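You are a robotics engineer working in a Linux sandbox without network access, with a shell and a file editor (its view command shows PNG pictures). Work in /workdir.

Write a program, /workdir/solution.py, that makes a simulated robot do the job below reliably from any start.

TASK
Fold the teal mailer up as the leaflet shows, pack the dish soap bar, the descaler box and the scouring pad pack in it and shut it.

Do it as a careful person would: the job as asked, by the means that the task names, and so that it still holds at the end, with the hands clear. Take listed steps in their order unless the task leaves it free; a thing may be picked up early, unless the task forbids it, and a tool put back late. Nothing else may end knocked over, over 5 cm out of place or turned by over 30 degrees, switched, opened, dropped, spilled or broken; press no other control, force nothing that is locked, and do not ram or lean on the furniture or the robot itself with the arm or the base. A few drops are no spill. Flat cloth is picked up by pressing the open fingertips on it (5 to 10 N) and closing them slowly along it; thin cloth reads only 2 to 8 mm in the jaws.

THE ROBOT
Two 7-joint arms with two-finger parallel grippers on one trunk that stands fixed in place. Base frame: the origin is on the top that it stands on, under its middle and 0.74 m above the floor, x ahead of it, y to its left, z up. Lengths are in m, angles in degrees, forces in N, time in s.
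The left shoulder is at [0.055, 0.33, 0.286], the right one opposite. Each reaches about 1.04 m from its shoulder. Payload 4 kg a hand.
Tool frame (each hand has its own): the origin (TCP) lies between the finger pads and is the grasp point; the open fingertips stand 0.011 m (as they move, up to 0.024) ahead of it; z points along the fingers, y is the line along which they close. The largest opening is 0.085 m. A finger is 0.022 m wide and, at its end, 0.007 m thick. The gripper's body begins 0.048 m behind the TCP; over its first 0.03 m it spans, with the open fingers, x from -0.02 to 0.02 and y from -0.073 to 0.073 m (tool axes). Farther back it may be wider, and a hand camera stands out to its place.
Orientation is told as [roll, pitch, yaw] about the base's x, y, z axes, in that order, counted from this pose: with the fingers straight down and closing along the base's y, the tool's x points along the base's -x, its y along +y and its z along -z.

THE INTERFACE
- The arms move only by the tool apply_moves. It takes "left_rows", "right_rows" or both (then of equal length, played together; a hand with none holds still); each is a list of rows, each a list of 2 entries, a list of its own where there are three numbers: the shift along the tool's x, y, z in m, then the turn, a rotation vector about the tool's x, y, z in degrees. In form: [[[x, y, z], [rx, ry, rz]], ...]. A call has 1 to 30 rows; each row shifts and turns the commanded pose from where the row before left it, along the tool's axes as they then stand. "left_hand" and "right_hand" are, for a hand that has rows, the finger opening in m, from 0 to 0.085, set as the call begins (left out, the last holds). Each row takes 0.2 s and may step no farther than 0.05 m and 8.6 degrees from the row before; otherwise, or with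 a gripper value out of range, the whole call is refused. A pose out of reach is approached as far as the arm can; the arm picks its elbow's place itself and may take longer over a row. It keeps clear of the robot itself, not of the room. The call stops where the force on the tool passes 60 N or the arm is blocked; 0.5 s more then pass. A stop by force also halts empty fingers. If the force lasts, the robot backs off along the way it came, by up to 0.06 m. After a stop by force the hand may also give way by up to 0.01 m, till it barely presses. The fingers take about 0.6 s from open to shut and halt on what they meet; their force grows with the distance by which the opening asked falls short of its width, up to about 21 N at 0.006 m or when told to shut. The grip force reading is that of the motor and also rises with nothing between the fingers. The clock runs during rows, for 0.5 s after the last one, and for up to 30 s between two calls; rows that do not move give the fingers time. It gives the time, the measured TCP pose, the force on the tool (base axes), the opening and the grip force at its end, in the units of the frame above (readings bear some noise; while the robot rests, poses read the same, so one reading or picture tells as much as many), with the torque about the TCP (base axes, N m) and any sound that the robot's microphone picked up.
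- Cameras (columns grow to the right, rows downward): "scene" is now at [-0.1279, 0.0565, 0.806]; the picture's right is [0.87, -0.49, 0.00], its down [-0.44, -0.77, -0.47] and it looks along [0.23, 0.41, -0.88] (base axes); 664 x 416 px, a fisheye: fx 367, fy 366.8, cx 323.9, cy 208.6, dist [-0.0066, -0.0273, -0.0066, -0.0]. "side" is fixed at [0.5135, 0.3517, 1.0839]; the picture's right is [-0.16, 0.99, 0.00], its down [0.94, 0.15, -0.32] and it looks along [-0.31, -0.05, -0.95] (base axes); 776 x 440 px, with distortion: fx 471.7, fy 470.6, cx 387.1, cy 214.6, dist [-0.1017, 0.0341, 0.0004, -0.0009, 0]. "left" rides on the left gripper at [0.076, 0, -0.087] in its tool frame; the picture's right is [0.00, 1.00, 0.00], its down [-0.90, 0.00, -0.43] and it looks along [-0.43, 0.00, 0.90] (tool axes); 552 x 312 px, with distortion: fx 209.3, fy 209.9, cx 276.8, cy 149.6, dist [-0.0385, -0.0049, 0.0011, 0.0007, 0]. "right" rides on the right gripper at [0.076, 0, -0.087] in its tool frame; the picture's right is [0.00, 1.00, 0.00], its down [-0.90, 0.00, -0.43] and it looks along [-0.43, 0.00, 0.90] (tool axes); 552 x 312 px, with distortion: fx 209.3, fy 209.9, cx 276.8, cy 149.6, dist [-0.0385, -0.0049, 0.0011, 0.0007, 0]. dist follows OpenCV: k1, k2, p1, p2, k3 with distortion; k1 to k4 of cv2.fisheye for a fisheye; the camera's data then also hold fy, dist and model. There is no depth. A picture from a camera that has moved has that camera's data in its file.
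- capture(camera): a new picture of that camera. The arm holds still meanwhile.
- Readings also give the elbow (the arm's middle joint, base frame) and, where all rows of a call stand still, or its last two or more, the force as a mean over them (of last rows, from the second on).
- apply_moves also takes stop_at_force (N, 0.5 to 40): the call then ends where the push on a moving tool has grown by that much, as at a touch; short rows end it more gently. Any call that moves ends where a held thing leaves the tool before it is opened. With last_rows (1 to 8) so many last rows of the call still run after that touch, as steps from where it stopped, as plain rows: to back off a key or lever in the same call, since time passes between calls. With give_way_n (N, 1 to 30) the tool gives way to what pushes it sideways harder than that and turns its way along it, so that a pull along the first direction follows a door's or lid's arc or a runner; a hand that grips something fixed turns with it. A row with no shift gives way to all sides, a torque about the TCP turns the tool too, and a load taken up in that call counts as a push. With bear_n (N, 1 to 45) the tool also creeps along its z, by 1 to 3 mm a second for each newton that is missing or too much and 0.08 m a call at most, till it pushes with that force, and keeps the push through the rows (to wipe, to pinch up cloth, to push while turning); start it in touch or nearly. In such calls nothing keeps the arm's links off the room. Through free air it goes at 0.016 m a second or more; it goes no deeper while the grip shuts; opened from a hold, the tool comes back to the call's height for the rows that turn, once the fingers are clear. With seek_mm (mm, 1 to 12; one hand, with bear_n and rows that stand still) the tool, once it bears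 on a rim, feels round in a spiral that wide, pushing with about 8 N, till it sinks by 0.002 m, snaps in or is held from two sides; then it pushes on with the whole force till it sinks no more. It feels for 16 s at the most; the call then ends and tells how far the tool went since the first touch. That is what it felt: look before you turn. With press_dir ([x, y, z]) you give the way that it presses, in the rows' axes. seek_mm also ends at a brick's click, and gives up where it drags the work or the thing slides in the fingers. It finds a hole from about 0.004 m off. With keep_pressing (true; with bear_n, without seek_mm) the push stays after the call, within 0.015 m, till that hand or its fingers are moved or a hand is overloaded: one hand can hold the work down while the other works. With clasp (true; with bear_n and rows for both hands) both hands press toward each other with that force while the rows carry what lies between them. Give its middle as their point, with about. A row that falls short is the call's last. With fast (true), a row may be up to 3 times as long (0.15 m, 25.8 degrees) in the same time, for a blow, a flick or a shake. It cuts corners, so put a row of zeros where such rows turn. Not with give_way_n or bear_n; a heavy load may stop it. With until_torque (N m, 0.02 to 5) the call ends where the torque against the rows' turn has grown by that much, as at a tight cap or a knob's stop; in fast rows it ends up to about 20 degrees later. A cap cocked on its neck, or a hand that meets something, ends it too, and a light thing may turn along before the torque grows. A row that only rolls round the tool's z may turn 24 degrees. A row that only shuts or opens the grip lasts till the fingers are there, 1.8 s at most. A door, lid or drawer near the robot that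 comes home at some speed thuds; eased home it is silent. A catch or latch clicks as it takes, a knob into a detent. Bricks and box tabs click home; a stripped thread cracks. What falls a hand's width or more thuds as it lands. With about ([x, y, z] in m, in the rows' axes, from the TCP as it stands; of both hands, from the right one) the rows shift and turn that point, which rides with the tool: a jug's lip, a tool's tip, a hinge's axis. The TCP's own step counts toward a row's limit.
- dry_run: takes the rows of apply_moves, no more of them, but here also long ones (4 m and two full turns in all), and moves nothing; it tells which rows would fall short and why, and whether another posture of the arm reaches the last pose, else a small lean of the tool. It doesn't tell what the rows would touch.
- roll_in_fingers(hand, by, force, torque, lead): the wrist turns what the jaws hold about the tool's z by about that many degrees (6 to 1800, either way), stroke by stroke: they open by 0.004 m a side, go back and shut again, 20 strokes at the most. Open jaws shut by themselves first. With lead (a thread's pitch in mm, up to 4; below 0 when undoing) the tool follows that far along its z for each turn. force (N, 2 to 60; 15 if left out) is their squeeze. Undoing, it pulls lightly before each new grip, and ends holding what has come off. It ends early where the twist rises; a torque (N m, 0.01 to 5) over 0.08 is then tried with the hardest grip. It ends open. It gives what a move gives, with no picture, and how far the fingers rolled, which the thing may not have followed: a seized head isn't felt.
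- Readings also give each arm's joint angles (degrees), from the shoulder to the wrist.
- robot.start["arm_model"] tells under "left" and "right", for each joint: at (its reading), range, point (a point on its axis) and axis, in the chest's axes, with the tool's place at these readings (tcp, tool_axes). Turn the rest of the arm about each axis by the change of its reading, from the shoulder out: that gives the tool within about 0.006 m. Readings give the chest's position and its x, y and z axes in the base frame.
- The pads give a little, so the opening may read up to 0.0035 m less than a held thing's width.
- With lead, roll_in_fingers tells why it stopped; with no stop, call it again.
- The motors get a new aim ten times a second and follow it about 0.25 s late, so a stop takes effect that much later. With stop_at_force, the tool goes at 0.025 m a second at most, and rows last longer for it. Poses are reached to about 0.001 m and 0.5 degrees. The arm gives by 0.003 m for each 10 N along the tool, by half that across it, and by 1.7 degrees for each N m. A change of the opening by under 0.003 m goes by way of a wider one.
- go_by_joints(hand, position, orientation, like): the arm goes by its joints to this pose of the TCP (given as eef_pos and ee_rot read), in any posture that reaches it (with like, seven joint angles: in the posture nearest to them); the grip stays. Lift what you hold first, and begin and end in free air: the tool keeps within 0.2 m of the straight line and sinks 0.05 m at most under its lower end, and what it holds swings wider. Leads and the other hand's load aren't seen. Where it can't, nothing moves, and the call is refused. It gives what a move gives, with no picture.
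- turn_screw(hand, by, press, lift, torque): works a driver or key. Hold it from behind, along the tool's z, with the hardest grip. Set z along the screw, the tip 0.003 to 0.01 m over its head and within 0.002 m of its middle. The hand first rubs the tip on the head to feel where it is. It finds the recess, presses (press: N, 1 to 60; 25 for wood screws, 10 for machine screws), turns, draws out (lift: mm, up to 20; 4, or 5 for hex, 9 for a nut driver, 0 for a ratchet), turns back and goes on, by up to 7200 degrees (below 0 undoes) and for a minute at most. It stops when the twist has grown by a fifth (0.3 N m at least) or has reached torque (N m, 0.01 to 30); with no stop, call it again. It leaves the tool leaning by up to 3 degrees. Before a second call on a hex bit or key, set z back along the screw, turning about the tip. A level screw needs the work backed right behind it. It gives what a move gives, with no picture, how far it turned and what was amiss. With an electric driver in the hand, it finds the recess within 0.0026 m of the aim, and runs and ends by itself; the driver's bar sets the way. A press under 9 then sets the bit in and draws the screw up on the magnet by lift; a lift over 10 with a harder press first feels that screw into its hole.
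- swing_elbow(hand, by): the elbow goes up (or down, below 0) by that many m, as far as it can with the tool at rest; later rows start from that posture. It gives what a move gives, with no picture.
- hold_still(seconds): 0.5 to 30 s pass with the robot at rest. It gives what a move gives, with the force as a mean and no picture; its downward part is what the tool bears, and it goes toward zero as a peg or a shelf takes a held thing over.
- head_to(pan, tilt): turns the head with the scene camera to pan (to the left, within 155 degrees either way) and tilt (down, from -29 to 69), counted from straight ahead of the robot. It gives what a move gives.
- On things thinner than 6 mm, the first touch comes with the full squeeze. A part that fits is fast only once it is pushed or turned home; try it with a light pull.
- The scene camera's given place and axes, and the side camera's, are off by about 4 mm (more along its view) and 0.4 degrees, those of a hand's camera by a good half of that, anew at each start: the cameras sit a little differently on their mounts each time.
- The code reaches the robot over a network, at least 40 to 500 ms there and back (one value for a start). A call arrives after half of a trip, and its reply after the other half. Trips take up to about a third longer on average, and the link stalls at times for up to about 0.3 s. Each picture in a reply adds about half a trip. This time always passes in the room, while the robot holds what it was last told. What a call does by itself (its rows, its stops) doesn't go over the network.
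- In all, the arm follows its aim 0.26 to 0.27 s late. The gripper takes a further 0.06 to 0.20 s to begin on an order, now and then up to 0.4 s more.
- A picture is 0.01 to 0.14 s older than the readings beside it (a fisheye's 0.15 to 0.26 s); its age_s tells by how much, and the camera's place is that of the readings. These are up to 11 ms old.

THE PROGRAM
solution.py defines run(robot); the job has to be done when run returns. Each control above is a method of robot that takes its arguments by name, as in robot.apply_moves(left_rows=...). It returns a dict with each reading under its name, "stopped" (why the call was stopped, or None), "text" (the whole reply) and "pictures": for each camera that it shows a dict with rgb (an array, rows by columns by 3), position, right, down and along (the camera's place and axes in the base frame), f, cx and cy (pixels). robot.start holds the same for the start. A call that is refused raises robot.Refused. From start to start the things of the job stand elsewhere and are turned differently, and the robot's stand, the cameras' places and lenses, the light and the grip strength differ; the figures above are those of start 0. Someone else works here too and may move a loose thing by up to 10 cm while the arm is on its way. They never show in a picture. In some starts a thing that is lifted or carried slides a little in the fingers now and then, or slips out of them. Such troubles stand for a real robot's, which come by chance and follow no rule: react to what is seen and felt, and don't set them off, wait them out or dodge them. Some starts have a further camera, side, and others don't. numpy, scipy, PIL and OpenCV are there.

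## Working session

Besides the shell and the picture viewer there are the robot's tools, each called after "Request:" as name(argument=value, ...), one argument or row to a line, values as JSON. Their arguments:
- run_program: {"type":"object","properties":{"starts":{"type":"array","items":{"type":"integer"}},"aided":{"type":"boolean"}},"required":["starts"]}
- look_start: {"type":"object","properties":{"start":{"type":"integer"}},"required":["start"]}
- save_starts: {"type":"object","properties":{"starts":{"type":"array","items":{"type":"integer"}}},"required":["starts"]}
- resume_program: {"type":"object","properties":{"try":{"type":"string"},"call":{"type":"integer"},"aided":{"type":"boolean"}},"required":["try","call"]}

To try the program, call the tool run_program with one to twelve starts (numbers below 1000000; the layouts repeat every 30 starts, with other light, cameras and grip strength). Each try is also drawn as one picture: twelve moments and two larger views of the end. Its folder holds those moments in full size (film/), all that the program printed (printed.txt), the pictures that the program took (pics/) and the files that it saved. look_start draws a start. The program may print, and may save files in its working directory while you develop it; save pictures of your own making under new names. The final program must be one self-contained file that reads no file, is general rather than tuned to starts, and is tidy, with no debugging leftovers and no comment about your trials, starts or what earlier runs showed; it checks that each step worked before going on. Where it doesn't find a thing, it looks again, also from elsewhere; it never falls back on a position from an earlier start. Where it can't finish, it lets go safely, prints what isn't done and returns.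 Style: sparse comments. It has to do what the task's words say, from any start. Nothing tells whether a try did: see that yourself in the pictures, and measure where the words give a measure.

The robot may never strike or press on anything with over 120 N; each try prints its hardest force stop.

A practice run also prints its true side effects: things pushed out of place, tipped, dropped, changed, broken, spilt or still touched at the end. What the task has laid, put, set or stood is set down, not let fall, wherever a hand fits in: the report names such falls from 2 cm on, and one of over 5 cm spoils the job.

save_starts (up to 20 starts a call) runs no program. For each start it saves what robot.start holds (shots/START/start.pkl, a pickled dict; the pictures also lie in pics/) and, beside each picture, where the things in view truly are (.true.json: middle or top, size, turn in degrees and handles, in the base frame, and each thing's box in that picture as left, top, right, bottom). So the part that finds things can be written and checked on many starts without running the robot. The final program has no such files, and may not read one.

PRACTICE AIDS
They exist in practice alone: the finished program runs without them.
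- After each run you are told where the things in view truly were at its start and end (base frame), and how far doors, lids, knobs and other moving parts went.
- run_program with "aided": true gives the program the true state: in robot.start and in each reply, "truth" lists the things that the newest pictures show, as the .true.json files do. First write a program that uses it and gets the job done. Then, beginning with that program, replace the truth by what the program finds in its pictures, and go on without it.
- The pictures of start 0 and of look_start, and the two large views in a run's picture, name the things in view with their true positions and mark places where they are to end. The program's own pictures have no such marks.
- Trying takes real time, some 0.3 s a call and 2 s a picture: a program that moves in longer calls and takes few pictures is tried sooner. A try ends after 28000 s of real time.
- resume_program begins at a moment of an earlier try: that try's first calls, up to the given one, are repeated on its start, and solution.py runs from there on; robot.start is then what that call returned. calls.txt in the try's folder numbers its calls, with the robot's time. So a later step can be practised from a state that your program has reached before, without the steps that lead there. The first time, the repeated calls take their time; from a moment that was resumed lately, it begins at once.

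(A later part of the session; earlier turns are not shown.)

```bash
cd /workdir && wc -l src/*.py dev/*.py
```

```text
   450 src/a_core.py
   318 src/b_plan.py
   452 src/c_steps.py
   115 dev/aid.py
    35 dev/cam.py
     3 dev/e0.py
    15 dev/e1.py
    18 dev/e10.py
    18 dev/e11.py
    26 dev/e12.py
    14 dev/e13.py
    16 dev/e14.py
    14 dev/e15.py
    12 dev/e16.py
    13 dev/e17.py
    14 dev/e18.py
     8 dev/e19.py
    20 dev/e2.py
     6 dev/e20.py
     8 dev/e21.py
     8 dev/e22.py
    10 dev/e23.py
     7 dev/e24.py
     5 dev/e25.py
     9 dev/e26.py
     9 dev/e27.py
     6 dev/e28.py
     9 dev/e29.py
    12 dev/e3.py
     5 dev/e30.py
    32 dev/e4.py
     9 dev/e5.py
    17 dev/e6.py
    12 dev/e7.py
    18 dev/e8.py
    14 dev/e9.py
    45 dev/fake.py
    28 dev/feas.py
     3 dev/film.py
    13 dev/fsum.py
    14 dev/gap.py
    32 dev/kin.py
    22 dev/lay.py
    91 dev/lib0.py
    66 dev/lib1.py
    50 dev/old_aid.py
   343 dev/old_core.py
    19 dev/pics.py
    10 dev/rd.py
    37 dev/steps.py
     9 dev/summ.py
     7 dev/times.py
  2546 total
```

```bash
cd /workdir && cat src/a_core.py
```

```text
"""Folds the teal mailer, packs the three goods into it and shuts it."""
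import cv2
import numpy as np
from scipy.ndimage import uniform_filter1d
from scipy.optimize import least_squares
from scipy.spatial import cKDTree
from scipy.spatial.transform import Rotation

HANDS = ("left", "right")
UP = np.array([0.0, 0.0, 1.0])
DOWNWARD = np.diag([-1.0, 1.0, -1.0])
TIP = 0.024


class Trouble(Exception):
    """A step could not be done."""


class NoRoom(Trouble):
    pass


def sin(a):
    return np.sin(np.radians(a))


def cos(a):
    return np.cos(np.radians(a))


def wrap(a):
    return (a + 180) % 360 - 180


def heading(v):
    return np.degrees(np.arctan2(v[..., 1], v[..., 0]))


def norm(v):
    return np.linalg.norm(v, axis=-1)


def unit(v):
    v = np.asarray(v, float)
    return v / np.maximum(norm(v), 1e-12)[..., None]


def vec(*parts):
    return np.stack(np.broadcast_arrays(*parts), -1).astype(float)


def rot(vector):
    vector = np.asarray(vector, float)
    return Rotation.from_rotvec(vector.reshape(-1, 3), degrees=True).as_matrix().reshape(*vector.shape, 3)


def frame(origin, axes=np.eye(3)):
    origin = np.asarray(origin, float)
    T = np.zeros(np.broadcast_shapes(origin.shape[:-1], axes.shape[:-2]) + (4, 4))
    T[..., :3, :3], T[..., :3, 3], T[..., 3, 3] = axes, origin, 1
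    return T


def lying(place):
    place = np.asarray(place, float)
    return frame(place * [1, 1, 0], rot(place * [0, 0, 1]))


def apply(T, points):
    return np.asarray(points) @ np.swapaxes(T[..., :3, :3], -1, -2) + T[..., None, :3, 3]


def turn_between(a, b):
    return Rotation.from_matrix(a[:3, :3].T @ b[:3, :3]).as_rotvec(degrees=True)


def between(a, b, step, angle=6):
    shift, turn = (b - a)[:3, 3], turn_between(a, b)
    n = int(np.ceil(max(norm(shift) / step, norm(turn) / angle, 1)))
    t = np.arange(1, n + 1)[:, None] / n
    return frame(a[:3, 3] + shift * t, a[:3, :3] @ rot(turn * t))


def hand_at(point, lean=(0, 0), camera=0, by=(0, 0, TIP)):
    """The pose with the tool's point `by` on a point (mm), the wrist leaning so and the camera on that side."""
    lean = np.asarray(lean, float)
    R = rot(vec(-lean[..., 1], lean[..., 0], 0)) @ rot(vec(0, 0, np.add(camera, 180))) @ DOWNWARD
    return frame(np.asarray(point) / 1000 - R @ by, R)


def poke(point, normal, lean, camera):
    """The pose in which the shut fingertips touch a face with this outward normal."""
    pose = hand_at(point, lean, camera)
    return frame(normal * (np.abs(normal @ pose[:3, :2]) @ [0.011, 0.0065])) @ pose


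def other(hand):
    return HANDS[hand == "left"]


# ---------------------------------------------------------------- the mailer
# Flat blank in mm: u to the right, v towards the lid. name: parent, hinge point, hinge axis, outline.

def blank():
    def band(u, v0, v1):
        return [(-u, v0), (u, v0), (u, v1), (-u, v1)]

    panels = {
        "base": (None, (0, 0), (1, 0), band(93.4, -52.5, 52.5)),
        "front": ("base", (0, -52.5), (-1, 0), band(90, -125, -52.5)),
        "back": ("base", (0, 52.5), (1, 0), band(90, 52.5, 125)),
        "lid": ("back", (0, 125), (1, 0), band(82, 125, 227)),
        "tuck": ("lid", (0, 227), (1, 0), band(80, 227, 292)),
    }
    ear = [(90, 56), (136.6, 56), (136.6, 107), (113, 121.5), (90, 121.5)]
    halves = {
        "front ear": ("front", 90, [(u, -v) for u, v in ear[::-1]]),
        "back ear": ("back", 90, ear),
        "wing": ("lid", 82, [(82, 128), (120, 143), (144, 172), (144, 198), (120, 218), (82, 225)]),
        "side": ("base", 93.4, [(93.4, -53.5), (166.3, -53.5), (166.3, 53.5), (93.4, 53.5)]),
        "top": ("side", 166.3, [(166.3, -53.5), (173.1, -53.5), (173.1, 53.5), (166.3, 53.5)]),
        "inner": ("top", 173.1, [(173.1, -49), (243, -46.5), (243, 46.5), (173.1, 49)]),
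    }
    for s in (1, -1):
        for name, (parent, hinge, outline) in halves.items():
            panels[name, s] = ((parent, s) if parent in halves else parent, (s * hinge, 0), (0, -s),
                               [(s * u, v) for u, v in outline[::s]])
    return panels


def scatter(outline, step=18):
    corners = np.array(outline, np.float32)
    rim = [a + (b - a) * t for a, b in zip(corners, np.roll(corners, -1, 0))
           for t in np.arange(0, 1, 1 / np.ceil(norm(b - a) / step))]
    (u0, v0), (u1, v1) = corners.min(0), corners.max(0)
    inside = [(u, v) for u in np.arange(u0, u1, step) for v in np.arange(v0, v1, step)
              if cv2.pointPolygonTest(corners, (float(u), float(v)), True) > step / 3]
    return np.array(rim + inside)


PANELS = blank()
SPOTS = {name: scatter(panel[3]) for name, panel in PANELS.items()}


class Mailer:
    """Where the mailer lies and how far each crease is bent."""

    def __init__(self, place, folds=None):
        self.place = np.array(place, float)
        self.folds = dict.fromkeys(PANELS, 0.0) | (folds or {})
        self.frame = lying(self.place)
        self.axes = self.frame[:3, :3]

    def bent(self, folds):
        return Mailer(self.place, self.folds | folds)

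    def moved(self, place):
        return Mailer(place, self.folds)

    def at(self, u, v, z):
        return self.frame[:3, 3] + self.axes @ [u, v, z] / 1000

    def local(self, point):
        return (point - self.frame[:3, 3]) @ self.axes * 1000

    def frames(self):
        frames = {None: self.frame @ frame([0, 0, 0.0015])}
        for name, (parent, hinge, axis, _) in PANELS.items():
            bend, hinge = rot(np.r_[axis, 0] * self.folds[name]), np.r_[hinge, 0] / 1000
            frames[name] = frames[parent] @ frame(hinge - bend @ hinge, bend)
        return frames

    def cloud(self, names=PANELS, above=0.008):
        frames = self.frames()
        points = np.vstack([apply(frames[n], vec(*SPOTS[n].T, 0) / 1000) for n in names])
        return points[points[:, 2] > above]

    def distance(self, place):
        return norm((self.place - place)[..., :2]) + 0.002 * np.abs(wrap(self.place[2] - place[..., 2]))


GOODS = {"dish soap bar": (0.085, 0.046, 0.017), "descaler box": (0.095, 0.045, 0.016), "scouring pad pack": (0.09, 0.048, 0.016)}


class Thing:
    """A block that lies on the table."""

    def __init__(self, place, size):
        self.place, self.size = np.array(place, float), np.array(size, float)

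    def cloud(self):
        spots = vec(*np.meshgrid(np.linspace(-0.5, 0.5, 5), [-0.5, 0, 0.5], [0.1, 1])).reshape(-1, 3)
        return apply(lying(self.place), spots * self.size)


# ---------------------------------------------------------------- the arms, as chains of spheres

SHOULDER = {"left": np.array([0.06, 0.33, 0.286]), "right": np.array([0.06, -0.33, 0.286])}
UPPER_ARM, FOREARM, WRIST = 0.421, 0.314, 0.31
SENSE = {"left": np.ones(7), "right": np.array([-1, 1, -1, 1, -1, 1, -1])}
STOPS = np.array([165, 120, 165, 141, 165, 112, 165])
HAND = np.array([[0, 0, 0.014, 0.011], [0, 0, -0.008, 0.014], [0, 0.015, -0.035, 0.02], [0, -0.015, -0.035, 0.02],
                 [0, 0.045, -0.07, 0.026], [0, -0.045, -0.07, 0.026], [0, 0, -0.085, 0.04], [0.078, 0, -0.1, 0.034],
                 [0.05, 0, -0.18, 0.04]] + [[0, 0, -z, 0.047] for z in (0.12, 0.17, 0.22, 0.27, WRIST)])
RADII = np.r_[HAND[:, 3], [0.05] * 9]
COLUMNS = {"left": (0.06, 0.33, 0, 0.27, 0.048), "right": (0.06, -0.33, 0, 0.27, 0.048),
           "foot": (0, 0, 0, 0.08, 0.05), "mast": (-0.02, 0, 0, 0.75, 0.04), "head": (0, 0, 0.82, 0.82, 0.13)}


def clearance(centres, spheres):
    """For each pose, the gap between the arm's spheres and other spheres."""
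    square = (centres ** 2).sum(-1)[..., None] - 2 * centres @ np.swapaxes(spheres[..., :3], -1, -2)
    square += (spheres[..., None, :, :3] ** 2).sum(-1)
    gaps = (np.sqrt(np.maximum(square, 0)) - spheres[..., None, :, 3]).min(-1)
    return (gaps - RADII[:centres.shape[-2]]).min(-1)


def clearance_to_points(centres, points, first=0):
    if not len(points):
        return np.ones(centres.shape[:-2])
    gaps = cKDTree(points).query(centres[..., first:, :], distance_upper_bound=0.25)[0]
    return (np.minimum(gaps, 0.25) - RADII[first:centres.shape[-2]]).min(-1)


def posture(hand, path):
    """Joint angles along a path, with the elbow up and the wrist flipped only where it would near its stops."""
    R = path[..., :3, :3]
    to_wrist = path[..., :3, 3] - WRIST * R[..., 2] - SHOULDER[hand]
    reach = np.clip(norm(to_wrist), 0.11, 0.734)
    pan = heading(to_wrist)
    bend = np.degrees(np.arccos((reach ** 2 - UPPER_ARM ** 2 - FOREARM ** 2) / (2 * UPPER_ARM * FOREARM)))
    dip = np.degrees(np.arccos(unit(to_wrist)[..., 2]) - np.arcsin(FOREARM * sin(bend) / reach))
    fore, across = vec(cos(pan) * sin(dip + bend), sin(pan) * sin(dip + bend), cos(dip + bend)), vec(-sin(pan), cos(pan), 0)
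    M = np.stack([np.cross(across, fore), across, fore], -2) @ R
    raw = heading(M[..., :, 2])
    twist = np.unwrap(raw, period=180)
    roll = np.unwrap(raw - twist - heading(M[..., 2, :]), period=360)
    nod = np.degrees(np.arccos(np.clip(M[..., 2, 2], -1, 1))) * cos(twist - raw)

    def centred(a):
        return a - 360 * np.round((a.max(-1) + a.min(-1)) / 720)[..., None]

    one, two = (vec(-pan, dip, 0, bend, centred(twist + flip), nod * cos(flip), centred(roll + flip)) for flip in (0, 180))
    strain = [(np.abs(q[..., 4::2]) - [20, 0]).max((-1, -2), keepdims=True, initial=150) + (q[..., -1:, 5:6] < 0) for q in (one, two)]
    return np.where(strain[0] <= strain[1], one, two)


def arm_centres(hand, pose, elbow):
    grip = apply(pose, HAND[:, :3])
    wrist = grip[..., -1, :]
    links = ([wrist + (elbow - wrist) * t for t in (0.2, 0.4, 0.6, 0.8, 1)]
             + [elbow + (SHOULDER[hand] - elbow) * t for t in (0.15, 0.3, 0.45, 0.6)])
    return np.concatenate([grip, np.stack(links, -2)], -2)


def forward(hand, joints):
    """The tool's pose and the elbow at these joint angles."""
    q = np.moveaxis(np.asarray(joints, float), -1, 0)
    upper = rot(vec(0, 0, -q[0])) @ rot(vec(0, q[1], 0))
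    fore = upper @ rot(vec(0, 0, q[2])) @ rot(vec(0, q[3], 0))
    tool = fore @ rot(vec(0, 0, q[4])) @ rot(vec(0, q[5], 0)) @ rot(vec(0, 0, q[6] + 180))
    elbow = SHOULDER[hand] + UPPER_ARM * upper[..., 2]
    return frame(elbow + FOREARM * fore[..., 2] + WRIST * tool[..., 2], tool), elbow


def arm_at(hand, joints):
    return arm_centres(hand, *forward(hand, joints))


def own_room(hand, centres):
    x, y, z = np.moveaxis(centres, -1, 0).astype(np.float32, order="C")
    gaps = [(z - RADII)[..., 4:].min(-1) + 0.01]
    for name, (a, b, low, high, radius) in COLUMNS.items():
        gap = np.sqrt((x - a) ** 2 + (y - b) ** 2 + (z - z.clip(low, high)) ** 2) - RADII
        gaps.append(gap[..., :len(HAND) if name == hand else None].min(-1) - radius - 0.03 * (name == other(hand)))
    return np.min(gaps, 0)


def arm_shape(hand, path):
    """Sphere centres of the arm along a path, and how much room (m) it has to its limits in each pose."""
    q = posture(hand, path)
    elbow = SHOULDER[hand] + UPPER_ARM * vec(cos(q[..., 0]) * sin(q[..., 1]), -sin(q[..., 0]) * sin(q[..., 1]), cos(q[..., 1]))
    centres = arm_centres(hand, path, elbow)
    reach = norm(centres[..., len(HAND) - 1, :] - SHOULDER[hand])
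    spare = ([185, 115, 165] - np.abs(q[..., 4:])).min(-1)
    return centres, np.min([reach - 0.25, 0.725 - reach, spare * 0.002, own_room(hand, centres)], 0)


def as_spheres(centres):
    return vec(*np.moveaxis(centres, -1, 0), RADII[:centres.shape[-2]])


class Arms:
    """Moves the two arms by absolute poses."""

    def __init__(self, robot):
        self.robot, self.reading = robot, robot.start
        self.aim = {hand: self.pose(hand) for hand in HANDS}
        self.asked = {hand: self.opening(hand) for hand in HANDS}

    def pose(self, hand):
        R = Rotation.from_euler("xyz", self.reading[hand + "_ee_rot"], degrees=True).as_matrix()
        return frame(self.reading[hand + "_eef_pos"], R @ DOWNWARD)

    def joints(self, hand):
        return SENSE[hand] * self.reading[hand + "_joint angles"]

    def spheres(self, hand):
        return as_spheres(arm_centres(hand, self.pose(hand), np.array(self.reading[hand + "_elbow"])))

    def force(self, hand):
        return np.array(self.reading.get(hand + "_mean force", self.reading[hand + "_wrist_force"]))

    def opening(self, hand):
        return self.reading[hand + "_gripper_width"]

    def holds(self, hand):
        return self.opening(hand) > self.asked[hand] + 0.0015

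    def play(self, hand, path, grip=None, **options):
        """Plays one pose a row. Tells whether it ran to the end."""
        holding = self.holds(hand) and grip is None
        if grip is not None:
            self.asked[hand] = options[hand + "_hand"] = float(grip)
        while len(path):
            part = np.array(path[:30])
            rows = [[((b - a)[:3, 3] @ a[:3, :3]).tolist(), turn_between(a, b).tolist()]
                    for a, b in zip([self.aim[hand], *part], part)]
            self.reading = self.robot.apply_moves(**{hand + "_rows": rows}, **options)
            options.pop(hand + "_hand", None)
            stopped, pose = self.reading["stopped"], self.pose(hand)
            off = max(norm((pose - part[-1])[:3, 3]), 0.002 * norm(turn_between(pose, part[-1])))
            short = off > 0.012 and "out of reach" in self.reading["text"]
            adrift = off > 0.0045 and norm(self.force(hand)) < 3
            self.aim[hand] = pose if stopped or short or adrift or "bear_n" in options else part[-1]
            if not stopped:
                if short:
                    raise Trouble(f"the {hand} arm fell short of its aim")
                path = path[30:]
            elif "left the tool" in stopped and not holding:
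                path = path[norm((part - pose)[:, :3, 3]).argmin() + 1:]
            elif "as much as was asked" in stopped:
                return False
            else:
                raise Trouble(stopped)
        return True

    def follow(self, hand, stations, step=0.012, angle=6, grip=None, **options):
        stations = [self.aim[hand]] + list(stations)
        path = [pose for a, b in zip(stations, stations[1:]) for pose in between(a, b, step, angle)]
        return self.play(hand, path, grip, **options)

    def shift(self, hand, by, step=0.012, **options):
        return self.follow(hand, [frame(by) @ self.aim[hand]], step, **options)

    def back_off(self, hand, distance):
        self.shift(hand, -distance * self.aim[hand][:3, 2], 0.02)

    def wait(self, hand, rows=4, grip=None, **options):
        self.play(hand, [self.aim[hand]] * rows, grip, **options)

    def feel(self, hand, by, force=3, step=0.001):
        """Tells whether the hand touched something on this way."""
        return not self.shift(hand, by, step, stop_at_force=force)

    def swing(self, hand, joints, pose=None, splits=2):
        """Goes by the joints; a refused leg is halved, and at last followed in rows."""
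        pose = forward(hand, joints)[0] if pose is None else pose
        angles = Rotation.from_matrix(pose[:3, :3] @ DOWNWARD).as_euler("xyz", degrees=True)
        try:
            self.reading = self.robot.go_by_joints(hand=hand, position=pose[:3, 3].tolist(),
                                                   orientation=angles.tolist(), like=(SENSE[hand] * joints).tolist())
        except self.robot.Refused:
            if not splits:
                return self.follow(hand, [*forward(hand, np.linspace(self.joints(hand), joints, 6))[0][1:-1], pose], 0.03, 8)
            self.swing(hand, (self.joints(hand) + joints) / 2, None, splits - 1)
            return self.swing(hand, joints, pose, splits - 1)
        self.aim[hand] = self.pose(hand) if self.reading["stopped"] else pose
        if self.reading["stopped"]:
            raise Trouble(self.reading["stopped"])

    def gaps(self, hand, centres, points):
        return np.stack([clearance(centres, self.spheres(other(hand))), clearance_to_points(centres, points),
                         centres[..., 0, 2] - 0.03, own_room(hand, centres) + 0.015], -1)

    def way_out(self, hand, pose, points):
        """A pose in free air that a straight move joins to this one."""
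        ways = unit([UP, -pose[:3, 2]] + [[cos(a), sin(a), z] for a in range(0, 360, 30) for z in (0.25, 1, 2.5)])
        lengths = np.arange(0, 0.2, 0.015)
        poses = frame(ways[:, None] * lengths[:, None]) @ pose
        centres, room = arm_shape(hand, poses)
        gaps = np.minimum(np.concatenate([self.gaps(hand, centres, points), room[..., None] + 0.06], -1), 0.07)
        squeeze = np.maximum.accumulate(np.maximum(np.minimum(gaps[:, :1], 0.02) - gaps, 0).max(-1), 1)
        return poses.reshape(-1, 4, 4)[np.argmax(gaps.min(-1) - 5 * squeeze - 0.05 * lengths)]

    def ease(self, hand):
        """Takes a downward push off."""
        for _ in range(4):
            push = self.force(hand)[2]
            if push < 4:
                break
            self.aim[hand] = self.pose(hand)
            self.shift(hand, UP * min(0.0004 * push + 0.002, 0.014), 0.007)
            self.aim[hand] = self.pose(hand)

    def leave(self, hand, points):
        self.ease(hand)
        self.follow(hand, [self.way_out(hand, self.aim[hand], points)], 0.03)

    def travel(self, hand, path, points):
        """Goes round the other arm, the mast and these points to free air before a path, in a posture that suits it."""
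        self.leave(hand, points)
        if self.opening(hand) > 0.01:
            self.wait(hand, 1, 0)
        entry = self.way_out(hand, path[0], points)
        start, end = self.joints(hand), posture(hand, np.array([entry, *path]))[0]
        wanted = np.minimum(self.gaps(hand, arm_at(hand, [start, end]), points).min(0) - 0.005, [0.03, 0.06, 0.03, 0.03])

        def lack(vias):
            stops = np.array([start, *vias, end])
            legs = arm_at(hand, np.linspace(stops[:-1], stops[1:], 20))
            tips = legs[..., 0, :]
            return max((wanted - self.gaps(hand, legs, points)).max(), (tips[[0, -1]].min(0) - tips)[..., 2].max() - 0.04,
                       norm(tips - np.linspace(tips[0], tips[-1], 20)).max() - 0.17)

        rng = np.random.default_rng(0)
        best = lack([]), []
        for count in (1, 2, 2, 3, 3):
            vias = np.linspace(start, end, count + 2)[1:-1]
            least = lack(vias)
            for _ in range(120):
                if best[0] <= 0:
                    break
                trial = np.clip(vias + rng.normal(0, rng.choice([4, 10, 20]), vias.shape), -STOPS, STOPS)
                least, vias = min((least, vias), (lack(trial), trial), key=lambda way: way[0])
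                best = min(best, (least, vias), key=lambda way: way[0])
        if best[0] > 0.02:
            raise Trouble(f"no free way for the {hand} arm")
        for a, b in zip([start, *best[1]], [*best[1], end]):
            line = np.linspace(a, b, 21)[1:]
            need = np.cumsum(np.abs(b - a).max() / 20 / np.interp(self.gaps(hand, arm_at(hand, line), points)[:, 1], [0.04, 0.2], [18, 90]))
            legs = int(np.ceil(need[-1]))
            for via in line[np.searchsorted(need, need[-1] * np.arange(1, legs) / legs)]:
                self.swing(hand, via)
            self.swing(hand, b, entry if b is end else None)
        self.follow(hand, [entry] * 2, 0.025)

    def approach(self, hand, pose, grip=None):
        way = (self.aim[hand] - pose)[:3, 3]
        self.follow(hand, [self.aim[hand]] * (2 if grip else 0) + [frame(way * t) @ pose for t in (0.2, 0.06, 0)], 0.025, grip=grip)
```

```bash
cd /workdir && cat src/b_plan.py
```

```text
# ---------------------------------------------------------------- where to work

ORIGIN = (0, 0, 0)
POSTS = np.array([[0, 0, 0], [0.06, 0.33, 0], [0.06, -0.33, 0]])
HANDLES = np.array([hand_at((u, -52.5, 38), (lean, 0), camera)
                    for u, lean in ((-45, -28), (-45, 0), (45, 0), (45, 28)) for camera in (0, 180)])
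GRIPS = [(hand, hold) for hand in HANDS for hold in HANDLES]
MOVES = [(axis, way) for axis in (1, 2, 3) for way in (1, -1)]
REGRIP = 25


def pointing(points):
    leans = [(0, 0)] + [(lean * cos(a), lean * sin(a)) for lean in (18, 36) for a in range(0, 360, 45)]
    choices = [(point, lean, camera) for point in points for lean in leans for camera in range(0, 360, 90)]
    return hand_at(*map(np.array, zip(*choices)))


def pressing(points, shapes):
    """Ways to hold the mailer down on one of these points, clear of it in all these shapes."""
    holds, swept = pointing(points), np.vstack([Mailer(ORIGIN, folds).cloud() for folds in shapes])
    return holds[clearance_to_points(apply(holds, HAND[:, :3]), swept) > 0.008]


def thinned(path, count=7):
    return path[np.union1d(np.linspace(0, len(path) - 1, count).round().astype(int), path[:, 2, 3].argmin())]


def cramped(room):
    return np.where(room > 0, 2500 * np.maximum(0.025 - room, 0), np.inf)


def spread(cost, toll):
    """Least cost of sliding the mailer to each place of a grid, for each hand and grip."""
    while True:
        nearer = np.min([np.roll(cost, way, axis) for axis, way in MOVES], 0)
        better = np.minimum(cost, np.minimum(nearer, cost.min(0) + REGRIP) + toll)
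        if (better == cost).all():
            return cost
        cost = better


def legs_to(cost, node):
    """The cheapest way to a node as (grip, cells) legs."""
    legs = [(node[0], [node[1:]])]
    while True:
        nearer = min((tuple((node + way * np.eye(4, dtype=int)[axis]) % cost.shape) for axis, way in MOVES),
                     key=cost.__getitem__)
        regripped = (cost[(slice(None), *node[1:])].argmin(), *node[1:])
        if min(cost[nearer], cost[regripped] + REGRIP) >= cost[node]:
            return [leg for leg in legs if len(leg[1]) > 1]
        node = nearer if cost[nearer] <= cost[regripped] + REGRIP else regripped
        if node[0] != legs[0][0]:
            legs.insert(0, (node[0], []))
        legs[0][1].insert(0, node[1:])


class Bench:
    """Keeps track of what lies where, and brings the mailer and the hands into place for a step."""

    def __init__(self, robot):
        self.robot, self.arms = robot, Arms(robot)
        self.mailer = self.table = self.holder = self.hold = self.worker = self.wanted = None
        self.things, self.packed, self.cleared, self.failed, self.walls = {}, {}, set(), [], np.zeros((0, 3))

    def clutter(self, but=None):
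        return np.vstack([self.walls] + [thing.cloud() for name, thing in self.things.items() if name != but])

    def obstacles(self, but=None):
        return np.vstack([self.mailer.cloud(), self.clutter(but)])

    def on_table(self, points):
        return -(points[..., :2] @ self.table[:, :2].T + self.table[:, 2]).max(-1)

    def beyond(self, points):
        return points[..., :2] @ self.table[0, :2] + self.table[0, 2]

    def make_way(self, hand, spheres):
        """Takes an idle arm clear of these spheres."""
        arms, points = self.arms, self.obstacles()
        if clearance(arms.spheres(hand)[:, :3], spheres) > 0.075:
            return
        side = np.sign(SHOULDER[hand][1])
        spots = np.array([(x, side * y, z) for x in (250, 350, 450, 550) for y in range(50, 700, 100) for z in (250, 380)])
        poses = hand_at(spots, (0, 0), heading(spots / 1000 - SHOULDER[hand]))[:, None]
        centres, room = (x[:, 0] for x in arm_shape(hand, poses))
        gaps = np.min([clearance(centres, np.vstack([spheres, arms.spheres(other(hand))])),
                       clearance_to_points(centres, points)], 0)
        merit = np.minimum(gaps, 0.15) - 0.1 * norm(poses[:, 0, :3, 3] - arms.pose(hand)[:3, 3])
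        arms.travel(hand, poses[np.argmax(np.where(room > 0.02, merit, -9))], points)

    def stand_back(self, hand):
        """Points a hand's camera at the mailer, and gets the free arms out of the head's line of sight."""
        arms, points = self.arms, self.obstacles()
        poses = (self.mailer.frame @ pointing([(0, 30, 40)]) @ frame([0, 0, -0.25]))[:, None]
        sight = np.linspace([*self.mailer.at(0, 30, 60), 0.12], [0, 0, 0.8, 0], 12)
        if self.holder is None:
            self.make_way(other(hand), sight)
        centres, room = (x[:, 0] for x in arm_shape(hand, poses))
        room = np.min([room, clearance(centres, arms.spheres(other(hand))) - 0.02, clearance_to_points(centres, points) - 0.03], 0)
        cost = cramped(room) - 1000 * np.minimum(clearance(centres, sight), 0.04) + np.abs(posture(hand, poses)[:, 0] - arms.joints(hand)).max(-1) / 4
        arms.travel(hand, poses[cost.argmin()], points)

    def come(self, hand, path, but=None):
        if self.holder == hand:
            self.let_go()
        if self.holder is None:
            self.make_way(other(hand), as_spheres(arm_shape(hand, thinned(path))[0]).reshape(-1, 4))
        self.worker = hand
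        self.arms.travel(hand, path, self.obstacles(but))

    def confirm(self):
        expected = self.mailer
        self.see()
        if self.holder and norm((self.mailer.frame @ self.hold - self.arms.pose(self.holder))[:3, 3]) > 0.012:
            self.hold = np.linalg.inv(self.mailer.frame) @ self.arms.pose(self.holder)
        if self.mailer.distance(expected.place) > 0.03:
            raise Trouble("the mailer is not where it was")

    def reach(self, hand, path, grip=0):
        """Brings a hand to the start of a path in the mailer's frame."""
        self.come(hand, self.mailer.frame @ path)
        self.confirm()
        self.arms.approach(hand, self.mailer.frame @ path[0], grip)

    def trace(self, hand, path, *pace, **options):
        return self.arms.follow(hand, self.mailer.frame @ path, *pace, **options)

    def release(self, hand):
        arms = self.arms
        if arms.holds(hand):
            if arms.opening(hand) > 0.03:
                arms.feel(hand, -arms.aim[hand][2, 3] * UP, 3, 0.004)
            arms.wait(hand, 3, np.clip(arms.opening(hand) + 0.015, 0.04, 0.085))
            arms.ease(hand)
            arms.back_off(hand, 0.062)
        arms.leave(hand, self.obstacles())

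    def let_go(self):
        hand, self.holder, self.hold = self.holder, None, None
        if hand:
            self.release(hand)

    def grip_card(self, hand):
        self.arms.wait(hand, 4, 0)
        if not 0.0015 < self.arms.opening(hand) < 0.006:
            raise Trouble("the fingers did not get hold of the card")

    def reseat(self, hand):
        self.arms.wait(hand, 2, 0.008)
        self.grip_card(hand)

    def pinch(self, hand, path, aside=(0, 0, 0)):
        """Takes hold of card from its edge; aside is where that edge may be off the grip's plane."""
        above = frame(aside) @ path[0] @ frame([[0, 0, -0.058], [0, 0, -0.015]])
        self.reach(hand, np.vstack([above, path]), 0.075)
        self.trace(hand, [above[1], path[0]])
        self.grip_card(hand)

    def take_handle(self, hand, hold, places):
        if self.holder != hand or not np.allclose(self.hold, hold):
            self.let_go()
            self.pinch(hand, np.linalg.inv(self.mailer.frame) @ lying(places) @ hold, (0, -0.011, 0))
            self.holder, self.hold = hand, hold
            self.mailer = self.mailer.bent({"front": 90})

    def hold_down(self, hand, hold):
        self.let_go()
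        self.reach(hand, frame([0.008 * UP]) @ hold)
        self.holder, self.hold = hand, hold
        self.arms.wait(hand, 10, bear_n=30, keep_pressing=True, press_dir=(-hold[2, :3]).tolist())
        if self.arms.force(hand)[2] < 15:
            raise Trouble("the hand does not bear on the mailer")

    def carry(self, hand, hold, places):
        places = vec(*places.T[:2], np.unwrap(places[:, 2], period=360))
        places = np.vstack([places[:1]] * 2 + [places] + [places[-1:]] * 2).repeat(3, 0)
        places = np.vstack([places[0], uniform_filter1d(places, 9, axis=0)[5:-4]])
        if self.holder != hand:
            self.let_go()
        some = places[np.linspace(0, len(places) - 1, 12).astype(int)]
        swept = np.vstack([self.mailer.moved(place).cloud()[::3] for place in some])
        self.make_way(other(hand), np.vstack([as_spheres(arm_shape(hand, lying(some) @ hold)[0]).reshape(-1, 4), vec(*swept.T, 0)]))
        self.take_handle(hand, hold, places)
        self.arms.follow(hand, lying(places) @ hold, 0.02, 8)
        self.mailer = self.mailer.moved(places[-1])
        self.reseat(hand)

    def drag(self, place):
        """Slides the flat blank under a fingertip. It follows only in part."""
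        arms, way = self.arms, (place - self.mailer.place) * [1, 1, 0]
        way = unit(way) * min(1.4 * norm(way), 0.11)
        holds = frame(-0.02 * unit(way) @ self.mailer.axes) @ pointing([(0, 20, 11)])
        paths = frame([0 * way, way]) @ self.mailer.frame @ holds[:, None]
        cost = np.array([cramped(arm_shape(hand, paths)[1].min(-1)) + 20 * holds[:, 2, 2] for hand in HANDS])
        h, i = np.unravel_index(cost.argmin(), cost.shape)
        self.let_go()
        self.reach(HANDS[h], holds[i][None])
        arms.wait(HANDS[h], 8, bear_n=15, press_dir=(-holds[i, 2, :3]).tolist())
        arms.shift(HANDS[h], way, 0.004, bear_n=15, press_dir=(-holds[i, 2, :3]).tolist())
        self.stand_back(HANDS[h])
        self.see()

    def room_at(self, places, shapes=({},)):
        """How far the mailer, in these shapes, would be from the robot's posts, the table's edge and each other thing."""
        own = np.vstack([self.mailer.bent(folds).moved(ORIGIN).cloud(above=-1) for folds in shapes])
        into = np.linalg.inv(lying(places))

        def gap(own, points):
            return cKDTree(own * [1, 1, 0]).query(apply(into, points[points[:, 2] < 0.01]), distance_upper_bound=0.1)[0].min(-1, initial=0.1)

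        return np.array([gap(own[own[:, 2] > 0.008], POSTS) - 0.065, self.footing(places, 70, (10, 45)), gap(own, self.walls) - 0.015]
                        + [gap(own, thing.cloud()) - 0.012 for thing in self.things.values()])

    def footing(self, places, u, vs):
        return self.on_table(apply(lying(places), np.array([(s * u, v, 0) for s in (1, -1) for v in vs]) / 1000)).min(-1)

    def free_places(self):
        """A grid of places through the present one, and how much room the mailer has in each."""
        x, y, yaw = self.mailer.place
        xs, ys = (at + 0.025 * np.arange(min((low - at) // 0.025, -2), max((high - at) // 0.025, 2) + 1)
                  for at, low, high in ((x, 0.1, 0.5), (y, -0.48, 0.15)))
        places = vec(*np.meshgrid(xs, ys, yaw + np.arange(0, 360, 12), indexing="ij"))
        here = (np.abs(xs - x).argmin(), np.abs(ys - y).argmin(), 0)
        room = self.room_at(places)
        escape = 0.008 - 0.2 * self.mailer.distance(places)
        room = np.min([np.maximum(gap, np.minimum(gap - gap[here] + escape, 0.005)) for gap in room], 0)
        room[[0, -1]] = room[:, [0, -1]] = -1
        return places, room, here

    def sliding_costs(self, flat):
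        places, room, here = self.free_places()
        cost, toll = np.full((2, len(GRIPS)) + room.shape, np.inf, np.float32)
        for i, (hand, hold) in enumerate(GRIPS):
            cost[i][here] = 0 if self.holder == hand and np.allclose(self.hold, hold) else REGRIP
            if flat:
                toll[i, ..., 0] = 1 + cramped(room[..., 0]) / 20
            else:
                poses = (lying(places[room > 0]) @ hold)[:, None]
                q = posture(hand, poses)
                spare = np.where((np.abs(q[..., 4]) < 120) & (q[..., 5] > 15), arm_shape(hand, poses)[1], -1)[:, 0]
                toll[i][room > 0] = 1 + cramped(np.minimum(spare, room[room > 0])) / 20
        return places, spread(cost, toll), here

    def arm_along(self, hand, path):
        """As arm_shape, but the fingertips may sink below the table's top only beyond its front edge."""
        centres, room = arm_shape(hand, path)
        tips = path[..., :3, 3] + TIP * path[..., :3, 2]
        return centres, np.where(tips[..., 2] < -0.004, np.minimum(room, 2 * (self.beyond(tips) - 0.022)), room)

    def set_up(self, stages, holds=None, shapes=({},), suits=None, hands=HANDS, drags=0):
        """Slides the mailer to where a hand can follow one path of each stage while the other has one of the holds.

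        The shapes are the folds that it goes through. Tells that hand, the number of its path in each stage, and the hold.
        """
        places, cost, here = self.sliding_costs(drags > 0)
        fits = np.isfinite(cost.min(0)) & (suits(places) if suits else self.footing(places, 82, [-20]) > 0)
        fits[fits] = self.room_at(places[fits], shapes)[0] > 0
        cells = np.argwhere(fits)
        frames, fares = lying(places[tuple(cells.T)]), cost[(slice(None), *cells.T)] + 10 * (cells != here).any(-1)
        dislike = sum(25 * (mailer.distance(places[tuple(cells.T)]) < 0.05) for mailer in self.failed[1:])
        if holds is HANDLES:
            fares = [fares[[grip[0] != hand for grip in GRIPS]] for hand in hands]
        else:
            fares = [fares.min(0, keepdims=True) * (cells != here).any(-1)] * len(hands)
        fares = np.array(fares) + dislike
        rough = [np.min([np.max([self.arm_along(hand, frames[:, None] @ thinned(path, 5))[1].min(-1) for path in stage], 0)
                         for stage in stages], 0) for hand in hands]
        bounds = np.min(fares, 1) + cramped(np.array(rough))
        least, best, clutter = np.inf, None, self.clutter()
        for h, c in zip(*np.unravel_index(np.argsort(bounds, None)[:1500], bounds.shape)):
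            if bounds[h, c] >= least - 3:
                break
            hand = hands[h]
            arms = [[self.arm_along(hand, frames[c] @ path) for path in stage] for stage in stages]
            picks = [np.argmax([min(spare.min(), 0.03) for _, spare in stage]) for stage in arms]
            centres, spare = map(np.concatenate, zip(*(stage[i] for stage, i in zip(arms, picks))))
            totals = fares[h][:, c] + cramped(min(spare.min(), clearance_to_points(centres, clutter).min() + 0.005))
            if holds is not None and totals.min() < least:
                holding, spare = (x[:, 0] for x in arm_shape(other(hand), (frames[c] @ holds)[:, None]))
                spare = [spare, clearance(holding, as_spheres(centres[::2]).reshape(-1, 4)), clearance_to_points(holding, clutter),
                         self.on_table(holding[:, 0]) + np.where(holds[:, 2, 3] > 0.04, 1, -0.01)]
                totals = totals + cramped(np.min(spare, 0)) + 20 * (1 + holds[:, 2, 2])
            if totals.min() < least:
                least, best = totals.min(), (hand, picks, tuple(cells[c]), totals.argmin())
        if best is None:
            raise NoRoom("no place where the hands can do the step")
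        hand, picks, cell, index = best
        if drags and cell != here:
            if drags == 1:
                raise Trouble("the blank does not follow the finger")
            self.drag(places[cell])
            return self.set_up(stages, holds, shapes, suits, hands, drags - 1)
        grip = HANDS.index(other(hand)) * len(HANDLES) + index if holds is HANDLES else cost[(slice(None), *cell)].argmin()
        for i, leg in legs_to(cost, (grip, *cell)):
            self.carry(*GRIPS[i], places[tuple(np.transpose(leg))])
        if holds is HANDLES:
            self.take_handle(other(hand), holds[index], [self.mailer.place])
        return hand, picks, None if holds is None else holds[index]

    def haul_path(self, hand, starts, ends, but):
        """The lowest good way for a held thing from one of these poses to its partner, and that pair's number."""
        points, t = self.obstacles(but), np.linspace(0, 1, 25)[:, None]
        low = points[self.on_table(points) > 0]
        vias = vec(*np.meshgrid(np.arange(0.1, 0.75, 0.1), np.arange(-0.4, 0.65, 0.1)), 0).reshape(-1, 1, 3)
        ways = []
        for i, (a, b) in enumerate(zip(starts, ends)):
            line = (1 - t) ** 2 * a[:3, 3] + 2 * t * (1 - t) * vias + t ** 2 * b[:3, 3]
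            below = np.where(norm(line[..., None, :2] - low[:, :2]) < 0.095, low[:, 2], 0).max(-1, initial=0)
            line[..., 2] = a[2, 3] + below + 0.015
            paths = frame(line, a[:3, :3] @ rot(turn_between(a, b) * t))
            centres, room = arm_shape(hand, paths)
            cost = (cramped(np.minimum(room, clearance_to_points(centres, points, 4)).min(-1)) + 300 * below.mean(-1)
                    + 30 * norm(np.diff(line, axis=1)).sum(-1) + 600 * np.maximum(0.06 - self.on_table(line), 0).mean(-1))
            ways.append((cost.min() + 100 * (1 + a[2, 2]), i, np.array([a, *paths[cost.argmin()], b])))
        cost, i, path = min(ways, default=(np.inf, None, None))
        return (i, path) if cost < np.inf else (None, None)
```

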